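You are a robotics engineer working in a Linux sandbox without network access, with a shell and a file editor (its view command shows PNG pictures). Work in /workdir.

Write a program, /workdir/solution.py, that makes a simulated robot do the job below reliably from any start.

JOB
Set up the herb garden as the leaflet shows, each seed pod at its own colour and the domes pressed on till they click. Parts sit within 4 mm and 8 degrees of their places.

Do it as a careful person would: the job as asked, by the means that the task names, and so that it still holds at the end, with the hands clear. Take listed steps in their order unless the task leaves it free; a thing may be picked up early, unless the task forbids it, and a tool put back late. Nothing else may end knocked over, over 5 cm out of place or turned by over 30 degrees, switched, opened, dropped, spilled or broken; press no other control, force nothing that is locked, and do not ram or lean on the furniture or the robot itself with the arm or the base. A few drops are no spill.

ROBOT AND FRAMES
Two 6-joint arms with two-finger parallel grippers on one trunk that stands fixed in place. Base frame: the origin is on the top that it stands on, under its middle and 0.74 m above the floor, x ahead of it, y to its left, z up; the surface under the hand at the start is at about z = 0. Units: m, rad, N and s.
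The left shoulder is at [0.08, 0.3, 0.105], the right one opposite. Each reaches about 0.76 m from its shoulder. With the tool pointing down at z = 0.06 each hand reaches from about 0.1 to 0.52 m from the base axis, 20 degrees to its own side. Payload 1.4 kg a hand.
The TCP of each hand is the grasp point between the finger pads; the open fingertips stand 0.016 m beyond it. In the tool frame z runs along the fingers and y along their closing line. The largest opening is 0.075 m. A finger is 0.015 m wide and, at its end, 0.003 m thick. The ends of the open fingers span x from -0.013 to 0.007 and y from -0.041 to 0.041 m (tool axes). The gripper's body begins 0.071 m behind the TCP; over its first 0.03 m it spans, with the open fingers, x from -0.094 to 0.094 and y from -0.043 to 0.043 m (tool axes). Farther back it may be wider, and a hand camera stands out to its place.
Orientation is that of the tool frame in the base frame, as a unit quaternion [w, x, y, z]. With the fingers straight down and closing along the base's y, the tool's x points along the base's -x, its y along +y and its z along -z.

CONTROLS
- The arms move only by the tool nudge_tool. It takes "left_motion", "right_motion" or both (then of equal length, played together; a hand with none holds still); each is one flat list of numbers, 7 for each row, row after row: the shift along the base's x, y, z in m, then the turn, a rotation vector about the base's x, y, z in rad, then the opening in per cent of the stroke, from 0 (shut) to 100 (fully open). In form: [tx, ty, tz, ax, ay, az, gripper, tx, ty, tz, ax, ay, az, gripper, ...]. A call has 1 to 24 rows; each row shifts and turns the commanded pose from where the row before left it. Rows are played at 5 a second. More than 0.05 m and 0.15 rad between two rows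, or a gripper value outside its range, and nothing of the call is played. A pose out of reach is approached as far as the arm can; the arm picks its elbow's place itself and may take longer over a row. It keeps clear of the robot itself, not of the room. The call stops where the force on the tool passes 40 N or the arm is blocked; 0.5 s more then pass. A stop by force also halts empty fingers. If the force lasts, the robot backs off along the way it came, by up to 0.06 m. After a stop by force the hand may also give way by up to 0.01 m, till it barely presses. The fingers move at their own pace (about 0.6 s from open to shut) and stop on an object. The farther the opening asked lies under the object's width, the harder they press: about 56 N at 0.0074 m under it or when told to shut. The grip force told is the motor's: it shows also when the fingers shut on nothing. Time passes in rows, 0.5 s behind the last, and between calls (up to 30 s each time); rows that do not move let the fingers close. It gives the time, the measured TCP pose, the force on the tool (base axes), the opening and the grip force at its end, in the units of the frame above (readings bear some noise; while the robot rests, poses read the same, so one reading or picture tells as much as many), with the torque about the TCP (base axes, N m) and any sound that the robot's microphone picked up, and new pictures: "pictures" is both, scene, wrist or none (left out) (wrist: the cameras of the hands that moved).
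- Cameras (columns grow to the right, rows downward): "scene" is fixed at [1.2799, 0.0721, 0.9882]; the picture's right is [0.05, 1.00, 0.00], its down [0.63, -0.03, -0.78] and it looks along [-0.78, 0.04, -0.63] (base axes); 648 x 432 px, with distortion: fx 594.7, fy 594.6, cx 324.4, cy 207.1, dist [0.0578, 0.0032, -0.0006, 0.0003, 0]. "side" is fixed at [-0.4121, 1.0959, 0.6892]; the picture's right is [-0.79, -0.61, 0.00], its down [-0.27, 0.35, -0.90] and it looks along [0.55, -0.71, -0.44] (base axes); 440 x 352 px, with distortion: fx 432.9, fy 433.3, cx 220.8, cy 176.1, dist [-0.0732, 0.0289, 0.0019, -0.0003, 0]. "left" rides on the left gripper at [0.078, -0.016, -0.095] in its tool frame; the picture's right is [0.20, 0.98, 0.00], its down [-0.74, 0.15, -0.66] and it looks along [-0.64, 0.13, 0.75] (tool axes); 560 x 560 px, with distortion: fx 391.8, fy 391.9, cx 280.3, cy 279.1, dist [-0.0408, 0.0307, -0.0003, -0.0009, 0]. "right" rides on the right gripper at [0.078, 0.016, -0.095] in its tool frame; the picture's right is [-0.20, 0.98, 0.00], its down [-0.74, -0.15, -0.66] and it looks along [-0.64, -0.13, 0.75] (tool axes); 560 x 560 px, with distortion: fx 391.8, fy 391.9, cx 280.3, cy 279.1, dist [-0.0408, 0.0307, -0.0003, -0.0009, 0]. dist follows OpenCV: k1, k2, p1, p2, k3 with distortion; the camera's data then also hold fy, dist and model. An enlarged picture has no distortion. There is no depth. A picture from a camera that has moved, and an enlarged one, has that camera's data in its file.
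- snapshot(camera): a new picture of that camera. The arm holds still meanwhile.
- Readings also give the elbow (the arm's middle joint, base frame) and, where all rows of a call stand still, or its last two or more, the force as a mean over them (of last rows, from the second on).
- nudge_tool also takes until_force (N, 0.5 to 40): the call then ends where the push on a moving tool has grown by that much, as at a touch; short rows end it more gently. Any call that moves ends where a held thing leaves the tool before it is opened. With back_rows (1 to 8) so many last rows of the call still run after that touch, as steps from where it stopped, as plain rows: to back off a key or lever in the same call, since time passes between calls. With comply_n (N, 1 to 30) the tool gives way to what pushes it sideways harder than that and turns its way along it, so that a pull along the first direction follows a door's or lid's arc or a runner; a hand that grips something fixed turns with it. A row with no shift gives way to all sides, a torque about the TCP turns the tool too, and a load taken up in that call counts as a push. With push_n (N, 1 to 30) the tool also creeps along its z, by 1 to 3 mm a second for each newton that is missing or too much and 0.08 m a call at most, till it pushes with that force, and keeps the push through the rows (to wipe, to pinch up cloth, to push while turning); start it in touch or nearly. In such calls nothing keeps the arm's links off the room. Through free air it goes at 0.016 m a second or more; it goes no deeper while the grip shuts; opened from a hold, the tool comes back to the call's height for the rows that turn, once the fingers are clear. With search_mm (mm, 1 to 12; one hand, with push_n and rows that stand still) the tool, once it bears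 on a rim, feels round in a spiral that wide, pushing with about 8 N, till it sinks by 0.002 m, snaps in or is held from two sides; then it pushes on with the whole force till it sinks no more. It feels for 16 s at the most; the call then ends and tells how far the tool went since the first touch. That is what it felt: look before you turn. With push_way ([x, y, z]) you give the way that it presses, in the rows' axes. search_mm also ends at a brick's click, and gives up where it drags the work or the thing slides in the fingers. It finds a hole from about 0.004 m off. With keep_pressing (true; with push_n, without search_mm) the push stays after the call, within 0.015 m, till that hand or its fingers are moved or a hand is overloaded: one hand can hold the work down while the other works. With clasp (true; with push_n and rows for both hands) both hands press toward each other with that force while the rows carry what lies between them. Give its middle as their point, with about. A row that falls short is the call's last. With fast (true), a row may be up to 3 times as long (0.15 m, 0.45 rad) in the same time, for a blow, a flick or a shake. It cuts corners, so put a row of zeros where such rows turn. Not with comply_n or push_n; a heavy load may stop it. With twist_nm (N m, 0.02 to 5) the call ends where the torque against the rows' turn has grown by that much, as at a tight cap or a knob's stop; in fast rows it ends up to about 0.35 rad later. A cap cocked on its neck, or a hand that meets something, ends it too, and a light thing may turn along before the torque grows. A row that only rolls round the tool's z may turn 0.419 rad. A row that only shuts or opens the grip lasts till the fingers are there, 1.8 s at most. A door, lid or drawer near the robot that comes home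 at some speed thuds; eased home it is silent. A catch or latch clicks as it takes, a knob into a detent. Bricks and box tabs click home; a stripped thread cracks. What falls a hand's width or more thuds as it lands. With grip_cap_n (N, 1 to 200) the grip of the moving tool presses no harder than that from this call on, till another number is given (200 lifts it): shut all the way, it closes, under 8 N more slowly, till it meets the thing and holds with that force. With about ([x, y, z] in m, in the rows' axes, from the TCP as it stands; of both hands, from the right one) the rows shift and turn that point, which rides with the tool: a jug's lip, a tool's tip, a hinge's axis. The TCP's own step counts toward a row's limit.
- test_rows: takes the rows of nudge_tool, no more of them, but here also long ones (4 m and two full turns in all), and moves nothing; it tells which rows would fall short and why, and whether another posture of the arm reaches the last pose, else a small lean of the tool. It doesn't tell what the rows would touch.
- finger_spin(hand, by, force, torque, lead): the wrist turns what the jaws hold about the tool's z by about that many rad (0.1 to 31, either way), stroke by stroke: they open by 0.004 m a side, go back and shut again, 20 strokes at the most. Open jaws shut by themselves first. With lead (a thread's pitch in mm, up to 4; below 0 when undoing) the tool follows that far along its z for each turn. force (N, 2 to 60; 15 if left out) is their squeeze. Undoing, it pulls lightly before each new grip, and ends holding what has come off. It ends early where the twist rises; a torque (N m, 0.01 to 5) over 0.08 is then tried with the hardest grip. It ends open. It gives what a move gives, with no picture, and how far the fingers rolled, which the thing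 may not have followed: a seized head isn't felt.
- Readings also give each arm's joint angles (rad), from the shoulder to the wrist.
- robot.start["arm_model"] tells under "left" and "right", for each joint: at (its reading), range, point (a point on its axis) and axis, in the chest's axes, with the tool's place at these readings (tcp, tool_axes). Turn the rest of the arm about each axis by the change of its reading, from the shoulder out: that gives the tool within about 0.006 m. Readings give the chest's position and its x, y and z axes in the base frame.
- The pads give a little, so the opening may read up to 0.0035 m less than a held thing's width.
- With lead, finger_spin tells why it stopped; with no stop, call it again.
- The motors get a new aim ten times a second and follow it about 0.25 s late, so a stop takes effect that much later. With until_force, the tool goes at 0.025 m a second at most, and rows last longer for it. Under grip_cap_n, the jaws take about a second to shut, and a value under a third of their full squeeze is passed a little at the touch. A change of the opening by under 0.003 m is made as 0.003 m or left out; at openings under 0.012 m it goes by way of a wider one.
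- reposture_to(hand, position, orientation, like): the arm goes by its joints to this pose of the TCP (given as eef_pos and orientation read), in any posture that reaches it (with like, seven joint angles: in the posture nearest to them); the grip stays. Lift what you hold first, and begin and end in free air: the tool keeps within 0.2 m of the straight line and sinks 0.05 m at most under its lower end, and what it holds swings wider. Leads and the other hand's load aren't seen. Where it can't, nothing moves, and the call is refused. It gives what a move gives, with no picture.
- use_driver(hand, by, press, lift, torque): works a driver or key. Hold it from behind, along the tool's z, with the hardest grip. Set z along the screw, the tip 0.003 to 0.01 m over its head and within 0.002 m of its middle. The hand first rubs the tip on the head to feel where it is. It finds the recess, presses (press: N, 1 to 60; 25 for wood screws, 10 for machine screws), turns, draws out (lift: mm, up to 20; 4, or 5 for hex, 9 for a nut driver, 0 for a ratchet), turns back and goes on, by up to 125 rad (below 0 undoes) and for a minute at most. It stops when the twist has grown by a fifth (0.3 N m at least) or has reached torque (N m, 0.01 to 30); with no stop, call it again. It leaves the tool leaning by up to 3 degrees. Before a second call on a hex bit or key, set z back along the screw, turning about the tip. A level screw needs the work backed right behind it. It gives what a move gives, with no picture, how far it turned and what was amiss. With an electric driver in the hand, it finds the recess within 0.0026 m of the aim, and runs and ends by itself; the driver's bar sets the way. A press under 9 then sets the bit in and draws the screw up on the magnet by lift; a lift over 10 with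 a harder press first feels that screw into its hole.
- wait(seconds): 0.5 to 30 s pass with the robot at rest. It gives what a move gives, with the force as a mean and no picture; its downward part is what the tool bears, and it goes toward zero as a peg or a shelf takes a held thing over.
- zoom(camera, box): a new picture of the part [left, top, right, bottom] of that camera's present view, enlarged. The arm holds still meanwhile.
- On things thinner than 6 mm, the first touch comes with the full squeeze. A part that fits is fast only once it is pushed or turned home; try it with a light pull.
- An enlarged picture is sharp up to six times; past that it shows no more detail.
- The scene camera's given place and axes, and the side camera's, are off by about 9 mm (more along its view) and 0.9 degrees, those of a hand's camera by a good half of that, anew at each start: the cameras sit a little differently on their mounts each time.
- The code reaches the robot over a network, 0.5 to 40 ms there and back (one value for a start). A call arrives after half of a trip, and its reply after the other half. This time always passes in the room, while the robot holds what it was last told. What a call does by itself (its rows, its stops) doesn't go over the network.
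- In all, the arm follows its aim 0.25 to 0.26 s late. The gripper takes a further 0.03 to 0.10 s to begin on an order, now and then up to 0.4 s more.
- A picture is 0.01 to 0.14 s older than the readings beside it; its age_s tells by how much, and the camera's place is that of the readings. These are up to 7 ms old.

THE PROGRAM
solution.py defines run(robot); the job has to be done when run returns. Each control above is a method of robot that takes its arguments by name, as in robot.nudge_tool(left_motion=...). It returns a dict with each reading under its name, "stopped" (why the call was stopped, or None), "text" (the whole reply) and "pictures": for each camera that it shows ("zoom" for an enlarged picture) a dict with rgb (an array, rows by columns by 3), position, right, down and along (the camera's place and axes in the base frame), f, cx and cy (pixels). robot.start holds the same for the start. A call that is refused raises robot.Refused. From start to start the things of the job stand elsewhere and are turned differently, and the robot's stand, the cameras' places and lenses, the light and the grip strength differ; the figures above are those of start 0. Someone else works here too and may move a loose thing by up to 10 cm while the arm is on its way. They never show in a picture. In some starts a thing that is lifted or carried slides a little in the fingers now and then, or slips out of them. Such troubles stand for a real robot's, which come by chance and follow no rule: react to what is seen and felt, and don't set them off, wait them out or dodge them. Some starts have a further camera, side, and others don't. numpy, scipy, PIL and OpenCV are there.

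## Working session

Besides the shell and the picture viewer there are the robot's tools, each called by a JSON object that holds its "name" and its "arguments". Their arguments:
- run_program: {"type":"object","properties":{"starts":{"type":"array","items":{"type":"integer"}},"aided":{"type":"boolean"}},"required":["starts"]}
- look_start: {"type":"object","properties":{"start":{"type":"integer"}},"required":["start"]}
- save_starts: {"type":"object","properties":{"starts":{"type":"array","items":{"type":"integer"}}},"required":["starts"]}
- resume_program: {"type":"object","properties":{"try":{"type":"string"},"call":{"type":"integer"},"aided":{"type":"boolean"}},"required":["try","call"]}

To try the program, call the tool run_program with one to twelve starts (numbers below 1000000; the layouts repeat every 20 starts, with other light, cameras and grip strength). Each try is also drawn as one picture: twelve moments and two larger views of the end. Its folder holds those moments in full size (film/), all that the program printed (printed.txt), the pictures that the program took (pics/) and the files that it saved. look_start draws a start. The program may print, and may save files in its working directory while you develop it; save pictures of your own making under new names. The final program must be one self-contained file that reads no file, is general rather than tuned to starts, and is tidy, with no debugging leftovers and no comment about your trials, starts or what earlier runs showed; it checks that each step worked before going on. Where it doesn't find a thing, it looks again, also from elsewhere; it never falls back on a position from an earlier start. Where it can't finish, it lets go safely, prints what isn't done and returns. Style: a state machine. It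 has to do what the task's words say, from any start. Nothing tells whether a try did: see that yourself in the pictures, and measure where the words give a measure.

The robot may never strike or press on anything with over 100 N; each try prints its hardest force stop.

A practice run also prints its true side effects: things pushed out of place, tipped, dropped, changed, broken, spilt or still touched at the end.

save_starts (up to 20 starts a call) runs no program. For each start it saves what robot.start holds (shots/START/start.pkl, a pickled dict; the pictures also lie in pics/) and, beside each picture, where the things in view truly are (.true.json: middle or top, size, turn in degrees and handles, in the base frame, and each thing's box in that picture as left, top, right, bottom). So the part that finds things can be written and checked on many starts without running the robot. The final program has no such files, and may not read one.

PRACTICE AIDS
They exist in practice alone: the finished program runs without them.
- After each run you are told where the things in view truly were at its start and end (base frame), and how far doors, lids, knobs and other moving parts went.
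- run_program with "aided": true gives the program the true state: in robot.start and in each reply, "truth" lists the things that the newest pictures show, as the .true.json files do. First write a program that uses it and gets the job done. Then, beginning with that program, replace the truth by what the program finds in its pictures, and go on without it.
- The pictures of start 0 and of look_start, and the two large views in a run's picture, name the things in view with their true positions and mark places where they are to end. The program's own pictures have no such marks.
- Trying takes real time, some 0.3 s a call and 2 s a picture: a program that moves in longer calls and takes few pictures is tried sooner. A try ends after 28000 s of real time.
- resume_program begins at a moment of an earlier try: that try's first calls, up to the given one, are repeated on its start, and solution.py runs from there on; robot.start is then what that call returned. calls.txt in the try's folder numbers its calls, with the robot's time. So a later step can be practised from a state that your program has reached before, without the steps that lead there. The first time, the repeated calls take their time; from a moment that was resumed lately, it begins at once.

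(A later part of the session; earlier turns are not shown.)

View /workdir/pics/a.png

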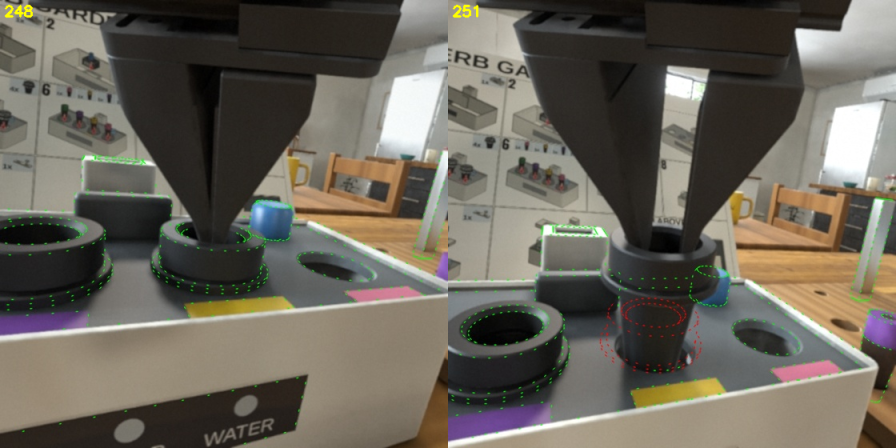

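```bash
cd /workdir && wc -l src/*.py dev/*.py && cat src/a_geometry.py src/b_shapes.py
```

```text
   157 src/a_geometry.py
   322 src/b_shapes.py
   157 src/c_filter.py
   371 src/d_vision.py
   221 src/e_arm.py
   147 src/f_plan.py
   120 src/g_world.py
   228 src/h_job.py
    20 dev/e1.py
    16 dev/e2.py
    38 dev/e3.py
    19 dev/e4.py
     6 dev/e5.py
    18 dev/err.py
    71 dev/fing.py
    43 dev/fit0.py
    61 dev/fit1.py
    44 dev/fit2.py
    15 dev/fit3.py
    26 dev/hook.py
    26 dev/k0.py
    16 dev/k1.py
    39 dev/kin.py
    17 dev/lib.py
    79 dev/log.py
    39 dev/mod0.py
    54 dev/mot0.py
    12 dev/ortho.py
    11 dev/sheet.py
     7 dev/show.py
    32 dev/t.py
    18 dev/t2.py
    89 dev/vis0.py
    16 dev/x1.py
  2555 total
"""Sets up the herb garden as its leaflet shows.

The parts are found and followed by fitting their outlines to the pictures. A Kalman filter keeps
their poses together with the errors of the arms and cameras. A state machine (Job) takes the parts
in the leaflet's order, checks every step in the pictures, and repeats or looks again where needed.
"""
import copy
import functools
import itertools
from dataclasses import dataclass
from enum import Enum, auto

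import cv2
import numpy as np
from scipy.spatial import ConvexHull
from scipy.spatial.transform import Rotation

MM = 0.001
DEG = np.pi / 180
X, Y, Z = np.eye(3)


# ----------------------------------------------------------------------------------------------
# Poses: 4x4 matrices. Twists: a shift and a rotation vector.

def unit(v):
    v = np.asarray(v, float)
    return v / np.maximum(np.linalg.norm(v, axis=-1, keepdims=True), 1e-12)


def skew(v):
    return np.array([[0, -v[2], v[1]], [v[2], 0, -v[0]], [-v[1], v[0], 0]])


def rot(axis, angle):
    k = skew(axis)
    return np.eye(3) + np.sin(angle) * k + (1 - np.cos(angle)) * k @ k


def rotvec(rotation):
    return Rotation.from_matrix(rotation).as_rotvec()


def pose(position=(0, 0, 0), rotation=np.eye(3)):
    result = np.eye(4)
    result[:3, :3], result[:3, 3] = rotation, position
    return result


def inverse(t):
    return pose(-t[:3, :3].T @ t[:3, 3], t[:3, :3].T)


def apply(t, points):
    return np.asarray(points) @ t[:3, :3].T + t[:3, 3]


def raised(t, height):
    return pose(height * Z) @ t


def heading(t):
    return np.arctan2(t[1, 0] - t[0, 1], t[0, 0] + t[1, 1])


def lean(t):
    return np.arccos(np.clip(t[2, 2], -1, 1))


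def screw(turn):
    angle, k = max(np.linalg.norm(turn), 1e-4), skew(turn)
    return np.eye(3) + (1 - np.cos(angle)) / angle ** 2 * k + (angle - np.sin(angle)) / angle ** 3 * k @ k


def exp(twist):
    return pose(screw(twist[3:]) @ twist[:3], Rotation.from_rotvec(twist[3:]).as_matrix())


def log(t):
    turn = rotvec(t[:3, :3])
    return np.r_[np.linalg.solve(screw(turn), t[:3, 3]), turn]


def adjoint(t):
    result = np.zeros((6, 6))
    result[:3, :3] = result[3:, 3:] = t[:3, :3]
    result[:3, 3:] = skew(t[:3, 3]) @ t[:3, :3]
    return result


def spread(shift_mm, turn_deg):
    """Standard deviations of a twist."""
    return np.r_[np.broadcast_to(shift_mm, 3) * MM, np.broadcast_to(turn_deg, 3) * DEG]


# ----------------------------------------------------------------------------------------------
# Kinematics of an arm, in the frame of its own foot. side is +1 for the left arm, -1 for the right.

SIDES = {"left": 1, "right": -1}
SHOULDER = np.array([0.02, 0, 0.105])
UPPER_ARM, FOREARM, WRIST = 0.264, np.array([0.245, 0, 0.06]), 0.074
TOOL = np.array([0.044, 0, 0.1663])
DOWN = np.diag([-1.0, 1, -1])
JOINTS_LOW = np.array([-2.583, -1.536, 0.49, -1.536, 0.035, -2.059])
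JOINTS_HIGH = np.array([3.019, 2.059, 3.054, 1.536, 3.107, 2.059])


def foot(side):
    return pose((0.06, 0.3 * side, 0))


def forward(side, q):
    """The tool's pose, a point on each joint's axis, and the axes."""
    swing = rot(Z, -side * q[0])
    shoulder = swing @ SHOULDER
    elbow = shoulder + swing @ rot(Y, q[1]) @ Z * UPPER_ARM
    wrist = elbow + swing @ rot(Y, q[1] + q[2] - np.pi / 2) @ FOREARM
    pitch = swing @ rot(Y, q[1] + q[2] + q[3] - np.pi)
    knuckle = wrist - pitch @ Z * WRIST
    tool = pitch @ rot(X, side * (q[4] - np.pi / 2)) @ rot(Z, side * q[5]) @ DOWN
    points = np.array([np.zeros(3), shoulder, elbow, wrist, knuckle, knuckle])
    axes = np.array([-side * Z, swing @ Y, swing @ Y, swing @ Y, side * pitch @ X, -side * tool @ Z])
    return pose(knuckle + tool @ TOOL, tool), points, axes


def joint_twists(side, q):
    _, points, axes = forward(side, q)
    return np.hstack([np.cross(points, axes), axes]).T


def backward(side, tool):
    """The joint angles for a pose of the tool, or None if it is too far."""
    knuckle = tool[:3, 3] - tool[:3, :3] @ TOOL
    swing = np.arctan2(knuckle[1], knuckle[0])
    m = rot(Z, -swing) @ tool[:3, :3] @ DOWN
    pitch = np.arctan2(m[0, 2], m[2, 2])
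    out = np.hypot(*knuckle[:2]) - SHOULDER[0] + WRIST * np.sin(pitch)
    up = knuckle[2] - SHOULDER[2] + WRIST * np.cos(pitch)
    a, b, d = UPPER_ARM, np.linalg.norm(FOREARM), np.hypot(out, up)
    if not 0.05 < d < a + b:
        return None
    shoulder = np.arctan2(out, up) - np.arccos((a * a + d * d - b * b) / (2 * a * d))
    elbow = np.pi - np.arccos((a * a + b * b - d * d) / (2 * a * b)) + np.arctan2(FOREARM[2], FOREARM[0])
    return np.array([-side * swing, shoulder, elbow, pitch + np.pi - shoulder - elbow,
                     np.pi / 2 - side * np.arcsin(m[1, 2]), side * np.arctan2(m[1, 0], m[1, 1])])


def margin(q):
    """How far the joints stay from their limits."""
    return -1.0 if q is None else min((q - JOINTS_LOW).min(), (JOINTS_HIGH - q).min())


def pointing(azimuth, tilt):
    """The tool's rotation with the fingers tilted from straight down toward an azimuth."""
    return rot(Z, azimuth) @ rot(Y, -tilt) @ DOWN


# ----------------------------------------------------------------------------------------------
# Shapes, in millimetres: x runs from front to back, y along the garden, z up from the underside.

POD_COLOURS = ("green", "purple", "yellow", "pink")
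POT_HOLES = [(-16, y) for y in (96, 32, -32, -96)]
GAUGE_HOLE, CRADLE, SOCKET = (31, -85), (28.5, 64.2), (71.6, 0)
LABEL_X = -46.6


class Shape:
    """The edges that pictures show of a thing, spots of known colour, and convex solids."""

    def __init__(self, clear=False):
        self.clear = clear
        self.edges = np.zeros((0, 15))    # centre, tangent, both faces' normals, rounding, two weights
        self.flanks = np.zeros((0, 8))    # axis x, y, radius, z, normal r, z, side, weight
        self.spots = np.zeros((0, 6))     # point, normal
        self.colours = []
        self.solids = []                  # each a list of planes

    def edge(self, points, tangents, a, b, rounding, weight, crease):
        """weight counts where the edge is an outline, crease times as much where both faces show."""
        count = len(points)
        tangents, a, b = (np.broadcast_to(v, (count, 3)) for v in (tangents, a, b))
        centres = points - rounding * (a + b) / (1 + a[0] @ b[0])
        extras = np.tile([rounding * MM, weight, weight * crease], (count, 1))
        self.edges = np.vstack([self.edges, np.hstack([centres * MM, tangents, a, b, extras])])

    def line(self, p, q, count, a=Z, b=None, rounding=0.0, weight=1.0, crease=1.0):
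        p, q = np.array(p, float), np.array(q, float)
        points = p + (q - p) * (np.arange(count)[:, None] + 0.5) / count
        self.edge(points, unit(q - p), unit(a), unit(a if b is None else b), rounding, weight, crease)

    def frame(self, corners, counts, normal=Z, weight=1.0):
        for p, q, count in zip(corners, corners[1:] + corners[:1], counts * 2):
            self.line(p, q, count, normal, weight=weight)

    def rectangle(self, at, half, z, counts, weight=1.0):
        signs = ((1, 1), (-1, 1), (-1, -1), (1, -1))
        self.frame([(at[0] + i * half[0], at[1] + j * half[1], z) for i, j in signs], counts, Z, weight)

    def ring(self, radius, z, count, at=(0, 0), a=(0, 1), b=None, weight=1.0, crease=1.0):
        """a and b are the faces' normals as (outward, upward)."""
        angles = np.arange(count) * 2 * np.pi / count
        out = np.column_stack([np.cos(angles), np.sin(angles), np.zeros(count)])
        a, b = (out * n[0] + Z * n[1] for n in (unit(a), unit(a if b is None else b)))
        self.edge(out * radius + [*at, z], np.cross(Z, out), a, b, 0.0, weight, crease)

    def spot(self, colour, points, normal=Z):
        points = np.array(points, float)
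        self.spots = np.vstack([self.spots, np.hstack([points * MM, np.broadcast_to(normal, points.shape)])])
        self.colours += [colour] * len(points)

    def band(self, colour, radius, z, at=(0, 0), on_top=False):
        out = np.array([rot(Z, k * np.pi / 3) @ X for k in range(6)])
        self.spot(colour, out * radius + [*at, z], Z if on_top else out)

    def solid(self, points):
        planes = ConvexHull(np.array(points, float) * MM).equations
        self.solids.append(np.unique(planes.round(7), axis=0))

    def block(self, low, high):
        self.solid(list(itertools.product(*zip(low, high))))

    def cone(self, r0, z0, r1, z1, at=(0, 0)):
        self.solid([rot(Z, k * np.pi / 6) @ X * r + [*at, z] for k in range(12) for r, z in ((r0, z0), (r1, z1))])

    def box(self, low, high, counts, rounding=0.0, corner=None, crease=0.5, foot=True):
        """The edges of a box; corner is the rounding of the upright ones."""
        ends, corner = np.array([low, high], float), rounding if corner is None else corner
        for i, u, v in itertools.product(range(3), (0, 1), (0, 1)):
            j, k = (i + 1) % 3, (i + 2) % 3
            p, inset = np.zeros(3), rounding if i == 2 else corner
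            p[i], p[j], p[k] = ends[0, i] + inset, ends[u, j], ends[v, k]
            q = p.copy()
            q[i] = ends[1, i] - inset
            if counts[i] and (i == 2 or foot or p[2] > low[2]):
                self.line(p, q, counts[i], np.eye(3)[j] * (2 * u - 1), np.eye(3)[k] * (2 * v - 1),
                          corner if i == 2 else rounding, crease=crease)

    def lathe(self, profile, count, at=(0, 0)):
        """A round thing from rows of radius, height and the weight of the ring there."""
        profile = np.array(profile, float)
        steps = np.diff(profile[:, :2], axis=0)
        normals = unit(steps[:, ::-1] * [1, -1])
        for (r, z, weight), a, b in zip(profile[1:-1], normals, normals[1:]):
            if weight:
                self.ring(r, z, count, at, a, b, weight)
        for start, step, normal in zip(profile, steps, normals):
            samples = round(np.linalg.norm(step) / 5) if normal[0] > 0.2 else 0
            for k, side in itertools.product(range(samples), (1, -1)):
                place = np.r_[at, start[:2] + step * (k + 0.5) / samples] * MM
                self.flanks = np.vstack([self.flanks, [*place, *normal, side, 1.0]])

    def outline(self, eye):
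        """Points, tangents and weights of the edges as seen from an eye, or from each of many."""
        eye = eye[..., None, :]
        centre, tangent, a, b = (self.edges[:, k:k + 3] for k in (0, 3, 6, 9))
        sight, between = unit(eye - centre), unit(a + b)
        sees_a, sees_b = (sight * a).sum(-1) > 0.03, (sight * b).sum(-1) > 0.03
        grazing = unit(np.cross(tangent, sight))
        grazing *= np.sign((grazing * between).sum(-1, keepdims=True))
        points = centre + self.edges[:, 12:13] * np.where((sees_a & sees_b)[..., None], between, grazing)
        weights = np.where(sees_a & sees_b, self.edges[:, 14], (sees_a | sees_b) * self.edges[:, 13])
        x, y, r, z, out, up, side, weight = self.flanks.T
        dx, dy = eye[..., 0] - x, eye[..., 1] - y
        cosine = (r - up * (eye[..., 2] - z) / out) / np.maximum(np.hypot(dx, dy), 1e-9)
        angle = np.arctan2(dy, dx) + side * np.arccos(np.clip(cosine, -1, 1))
        c, s, zero = np.cos(angle), np.sin(angle), 0 * angle
        return (np.concatenate([points, np.stack([x + r * c, y + r * s, z + zero], -1)], -2),
                np.concatenate([tangent + 0 * points, np.stack([-up * c, -up * s, out + zero], -1)], -2),
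                np.concatenate([weights, weight * (np.abs(cosine) < 1)], -1))

    def facing(self, eye):
        return (unit(eye[..., None, :] - self.spots[:, :3]) * self.spots[:, 3:]).sum(-1) > 0.3

    def thinned(self, count):
        """The same shape with about so many of its edge points."""
        every = max(1, round((len(self.edges) + len(self.flanks)) / count))
        result = copy.copy(self)
        result.edges, result.flanks = self.edges[::every], self.flanks[::1 if every < 3 else 3]
        return result

    def extent(self):
        """The middle of the shape and the radius that holds it."""
        points = self.outline(X)[0]
        middle = (points.min(0) + points.max(0)) / 2
        return middle, np.linalg.norm(points - middle, axis=1).max()


def tank_shape():
    s = Shape()
    w, length, rim = 57.5, 133.2, 76
    s.box((-w, -length, 0), (w, length, rim), (14, 30, 8), corner=7, crease=0)
    for g in (1, -1):
        s.block((g * w, -length + 3, 0), (g * (w - 3), length - 3, rim))
        s.block((-w + 3, g * length, 0), (w - 3, g * (length - 3), rim))
        s.line((g * (w - 2.9), 8 - length, rim), (g * (w - 2.9), length - 8, rim), 20, Z, -g * X, crease=0)
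        s.line((8 - w, g * (length - 2.9), rim), (w - 8, g * (length - 2.9), rim), 10, Z, -g * Y, crease=0)
        s.spot("white", [(g * w, y, z) for y in (-110, 110) for z in (20, 58)], g * X)
        s.spot("white", [(x, g * length, z) for x in (-35, 35) for z in (20, 58)], g * Y)
        s.spot("white", [(g * (w - 3), y, 60) for y in (-110, 110)], -g * X)
        s.spot("not white", [(g * (w + 22), y, 0) for y in (-110, -60, 60, 110)], unit(g * X + 0.4 * Z))
        s.spot("not white", [(x, g * (length + 22), 0) for x in (-35, 35)], unit(g * Y + 0.4 * Z))
    low, high = (SOCKET[0] - 14.1, -20.2, 0), (SOCKET[0] + 14.1, 20.2, 105)
    s.box(low, high, (6, 8, 14), 1, 3, crease=0.2)
    s.block(low, high)
    s.rectangle(SOCKET, (8.7, 13.7), 105, (5, 7))
    s.spot("white", [(high[0], 0, z) for z in (30, 60, 90)], X)
    s.spot("white", [(low[0], y, 92) for y in (-10, 10)], -X)
    s.frame([(-w, 54.8, 27.5), (-w, -54.8, 27.5), (-w, -54.8, 50.9), (-w, 54.8, 50.9)], (14, 4), -X)
    s.spot("black", [(-w, y, 44) for y in (-48, -17, 17, 48)], -X)
    s.rectangle(CRADLE, (19, 25), 15, (6, 8), 0.4)
    return s


def deck_shape():
    s = Shape()
    s.box((-53, -128.5, 0), (53, 128.5, 5), (12, 26, 0), corner=2)
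    s.block((-53, -128.5, 0), (53, 128.5, 5))
    for x, y in POT_HOLES:
        s.ring(17.7, 5, 20, (x, y))
        s.rectangle((LABEL_X, y), (4.8, 18.2), 5, (2, 6))
        s.spot("label", [(LABEL_X, y + d, 5) for d in (-10, 0, 10)])
        s.spot("slate", [(44, y, 5), (10, y + 16, 5)])
    s.ring(8.1, 5, 12, GAUGE_HOLE)
    s.box((18.1, -21.6, 5), (27.9, 21.6, 28), (1, 6, 4), 2, crease=0.3, foot=False)
    s.block((18.1, -21.6, 5), (27.9, 21.6, 28))
    return s


def lamp_shape():
    s = Shape()
    for low, high, counts, rounding, crease in (((-13.1, -18.2, 0), (13.1, 18.2, 34), (6, 8, 6), 1, 0.3),
                                                ((-67, -14.4, 0), (-13, 14.4, 16), (10, 0, 0), 2, 0.2),
                                                ((-112, -118, 0), (-66, 118, 16), (8, 32, 2), 3, 0)):
        s.box(low, high, counts, rounding, 3, crease)
        s.block(low, high)
    s.spot("white", [(x, y, 16) for x in (-106, -72) for y in (-108, -65, -20, 20, 65, 108)])
    s.spot("white", [(-55, 0, 16), (-40, 0, 16), (-25, 0, 16), (0, 10, 34), (0, -10, 34)])
    s.spot("not white", [(x, y, 0) for x in (-140, -38) for y in (-100, -50, 50, 100)])
    return s


def pump_shape():
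    s = Shape()
    s.box((-15, -20, 0), (15, 20, 27.5), (7, 9, 6), 1)
    s.block((-15, -20, 0), (15, 20, 27.5))
    s.lathe([(0, 27.5, 0), (5.9, 27.5, 1), (5.9, 54, 1), (0, 54, 0)], 12)
    s.cone(5.9, 27.5, 5.9, 54)
    s.band("blue", 5.9, 44)
    s.band("blue", 2.5, 54, on_top=True)
    s.spot("black", [(x, y, 27.5) for x in (-10, 10) for y in (-15, 15)])
    for g in (1, -1):
        s.spot("black", [(g * 15, y, 6) for y in (-14, 14)], g * X)
        s.spot("black", [(x, g * 20, 12) for x in (-9, 9)], g * Y)
    return s


def gauge_shape():
    s = Shape()
    s.lathe([(0, 0, 0), (7.8, 0, 1), (7.8, 50.2, 0), (12.4, 50.2, 1), (12.4, 65.9, 0), (10.2, 69, 1), (0, 69, 0)], 20)
    s.cone(7.8, 0, 7.8, 50.2)
    s.cone(12.4, 50.2, 12.4, 67)
    s.band("blue", 12.4, 58)
    s.band("blue", 7, 69, on_top=True)
    return s


def pot_shape():
    s = Shape()
    s.lathe([(0, 0, 0), (11.7, 0, 1), (17.2, 42.5, 0), (23.8, 42.5, 1), (23.8, 44, 0.5), (21, 44, 0.4),
             (21, 57.1, 0.6), (20.1, 58, 0), (15, 58, 0.5), (12.9, 56, 0.7), (12.9, 50, 0)], 28)
    s.cone(11.7, 0, 17.2, 42.5)
    s.cone(23.8, 42.2, 23.8, 44)
    s.cone(21, 44, 21, 56)
    s.band("black", 18, 58, on_top=True)
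    s.band("black", 21, 51)
    return s


def pod_shape(colour):
    s = Shape()
    s.lathe([(0, 0, 0), (8.5, 0, 1), (12.6, 45.5, 1), (12.6, 64, 1), (0, 64, 0)], 22)
    s.ring(4.5, 64, 10)
    s.cone(8.5, 0, 12.6, 45.5)
    s.cone(12.6, 45.5, 12.6, 64)
    s.band(colour, 12.6, 57)
    s.band(colour, 8.5, 64, on_top=True)
    return s


def dome_shape():
    s = Shape(clear=True)
    s.lathe([(0, 0, 0), (24, 0, 1), (24, 26.9, 0), (20.8, 37, 0), (12.3, 41, 0), (0, 42, 0)], 32)
    s.ring(20.9, 1.6, 32, a=(0, 1), b=(-1, 0))
    s.cone(24, 0, 24, 27)
    s.cone(24, 27, 17, 41)
    return s


def post_shape():
    s = Shape()
    s.box((-7, -12, 0), (7, 12, 145), (4, 6, 16), 1)
    s.block((-7, -12, 0), (7, 12, 145))
    return s


def gripper_shape(width):
    """The fingers as their own camera sees them, and the solids of the hand, in tool axes."""
    s = Shape()
    for g in (1, -1):
        def at(x, y, z):
            return np.array([x, g * (width / MM / 2 + y), z])
        tip, tip_out, knee = at(5.95, 0, 16.9), at(5.95, 3.25, 16.9), at(-7.4, 0, 14.3)
        far, near, bend, root = at(-72, 3.3, -60), at(7.2, 2.3, -40), at(6.85, 7.5, -11.4), at(7, 22.9, -48.9)
        s.line(knee, far, 24, -g * Y, (-0.8, 0, 0.6))
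        s.line(tip, near, 16, -g * Y, (1, 0, 0.1), crease=0.3)
        s.line(tip_out, bend, 10, (1, 0, 0.1))
        s.line(bend, root, 20, (1, 0, 0.1))
        s.line(tip, tip_out, 3, (1, 0, 0.1), weight=2)
        s.line(tip + (knee - tip) * 0.4, knee, 5, -g * Y, (-0.6, 0, 0.8))
        s.solid([tip, tip_out, knee, knee + g * 3 * Y, bend, at(7, 0, -11), at(-30, 1, -11), at(-30, 7.5, -11)])
        s.solid([bend, at(7, 0, -11), at(-30, 1, -11), at(-30, 7.5, -11), far, root, at(7, 2, -60), at(-72, 30, -60)])
    s.block((-90, -width / MM / 2 - 40, -90), (14, width / MM / 2 + 40, -50))
    s.block((-85, -40, -260), (-5, 40, -90))
    return s


@dataclass
class Grip:
    point: tuple                                  # of the part, between the pads
    width: float
    azimuths: tuple = tuple(range(0, 360, 15))    # in the part's frame, toward which the fingers may tilt


@dataclass
class Kind:
    """What there is to know about a kind of part, in millimetres, degrees and newtons."""
    shape: Shape
    convincing: float         # the share of its outline that a good fit bears out, at the least
    grips: tuple = ()
    squeeze: float = 0.0
    depth: float = 0.0        # how far it sinks into its seat
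    hover: float = 0.0        # how high over its seat it arrives
    push: float = 0.0
    headings: float = 0.0     # the turn after which it looks the same again; 0 for a round thing
    reversible: bool = False
    count: int = 1
    large: bool = False
    flat: bool = False        # whether it waits on a flat top rather than in a hole

    def turnable(self, turn):
        """Whether it fits its seat just as well when turned by this much."""
        return not self.headings or turn == 0 or (self.reversible and abs(np.sin(turn)) < 0.01)

    def doubt(self, attached):
        """How far it may have slid or been shifted and still be followed."""
        if self.large:
            return spread((5, 5, 2), (3, 3, 3) if attached else (0.3, 0.3, 3))
        return spread(4, (5, 5, 5 if self.headings else 0.1))


KINDS = {
    **{colour + " pod": Kind(pod_shape(colour), 0.55, (Grip((0, 0, 66), 25.2),), squeeze=7, depth=48, hover=65, push=4)
       for colour in POD_COLOURS},
    "gauge": Kind(gauge_shape(), 0.5, (Grip((0, 0, 65), 24.8),), squeeze=10, depth=50.2, hover=68, push=6),
    "pump": Kind(pump_shape(), 0.5, (Grip((0, 0, 47), 11.8),), squeeze=20, depth=8.5, hover=85, push=8,
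                 headings=np.pi, flat=True),
    "pot": Kind(pot_shape(), 0.42, (Grip((0, 0, 57), 42),), squeeze=7, depth=42.5, hover=60, push=4, count=4),
    "tank": Kind(tank_shape(), 0.5, headings=2 * np.pi, large=True),
    "deck": Kind(deck_shape(), 0.5, (Grip((23, 0, 19), 9.8, (90, 270)),), squeeze=40, depth=9, hover=48, push=8,
                 headings=2 * np.pi, large=True, flat=True),
    "lamp": Kind(lamp_shape(), 0.5, (Grip((-45, 0, 13), 28.8, (0, 180)),), squeeze=40, depth=15, hover=35, push=10,
                 headings=2 * np.pi, large=True, flat=True),
    "dome": Kind(dome_shape(), 0.62, (Grip((0, 0, 20), 48),), squeeze=7, depth=14, hover=42, push=5, count=4, flat=True),
    "post": Kind(post_shape(), 0.5, tuple(Grip((0, 0, height), width, azimuths) for height in (66, 85)
                                          for width, azimuths in ((24, (0, 180)), (14, (90, 270)))),
                 squeeze=25, depth=45, hover=58, push=10, headings=np.pi, reversible=True),
}
```

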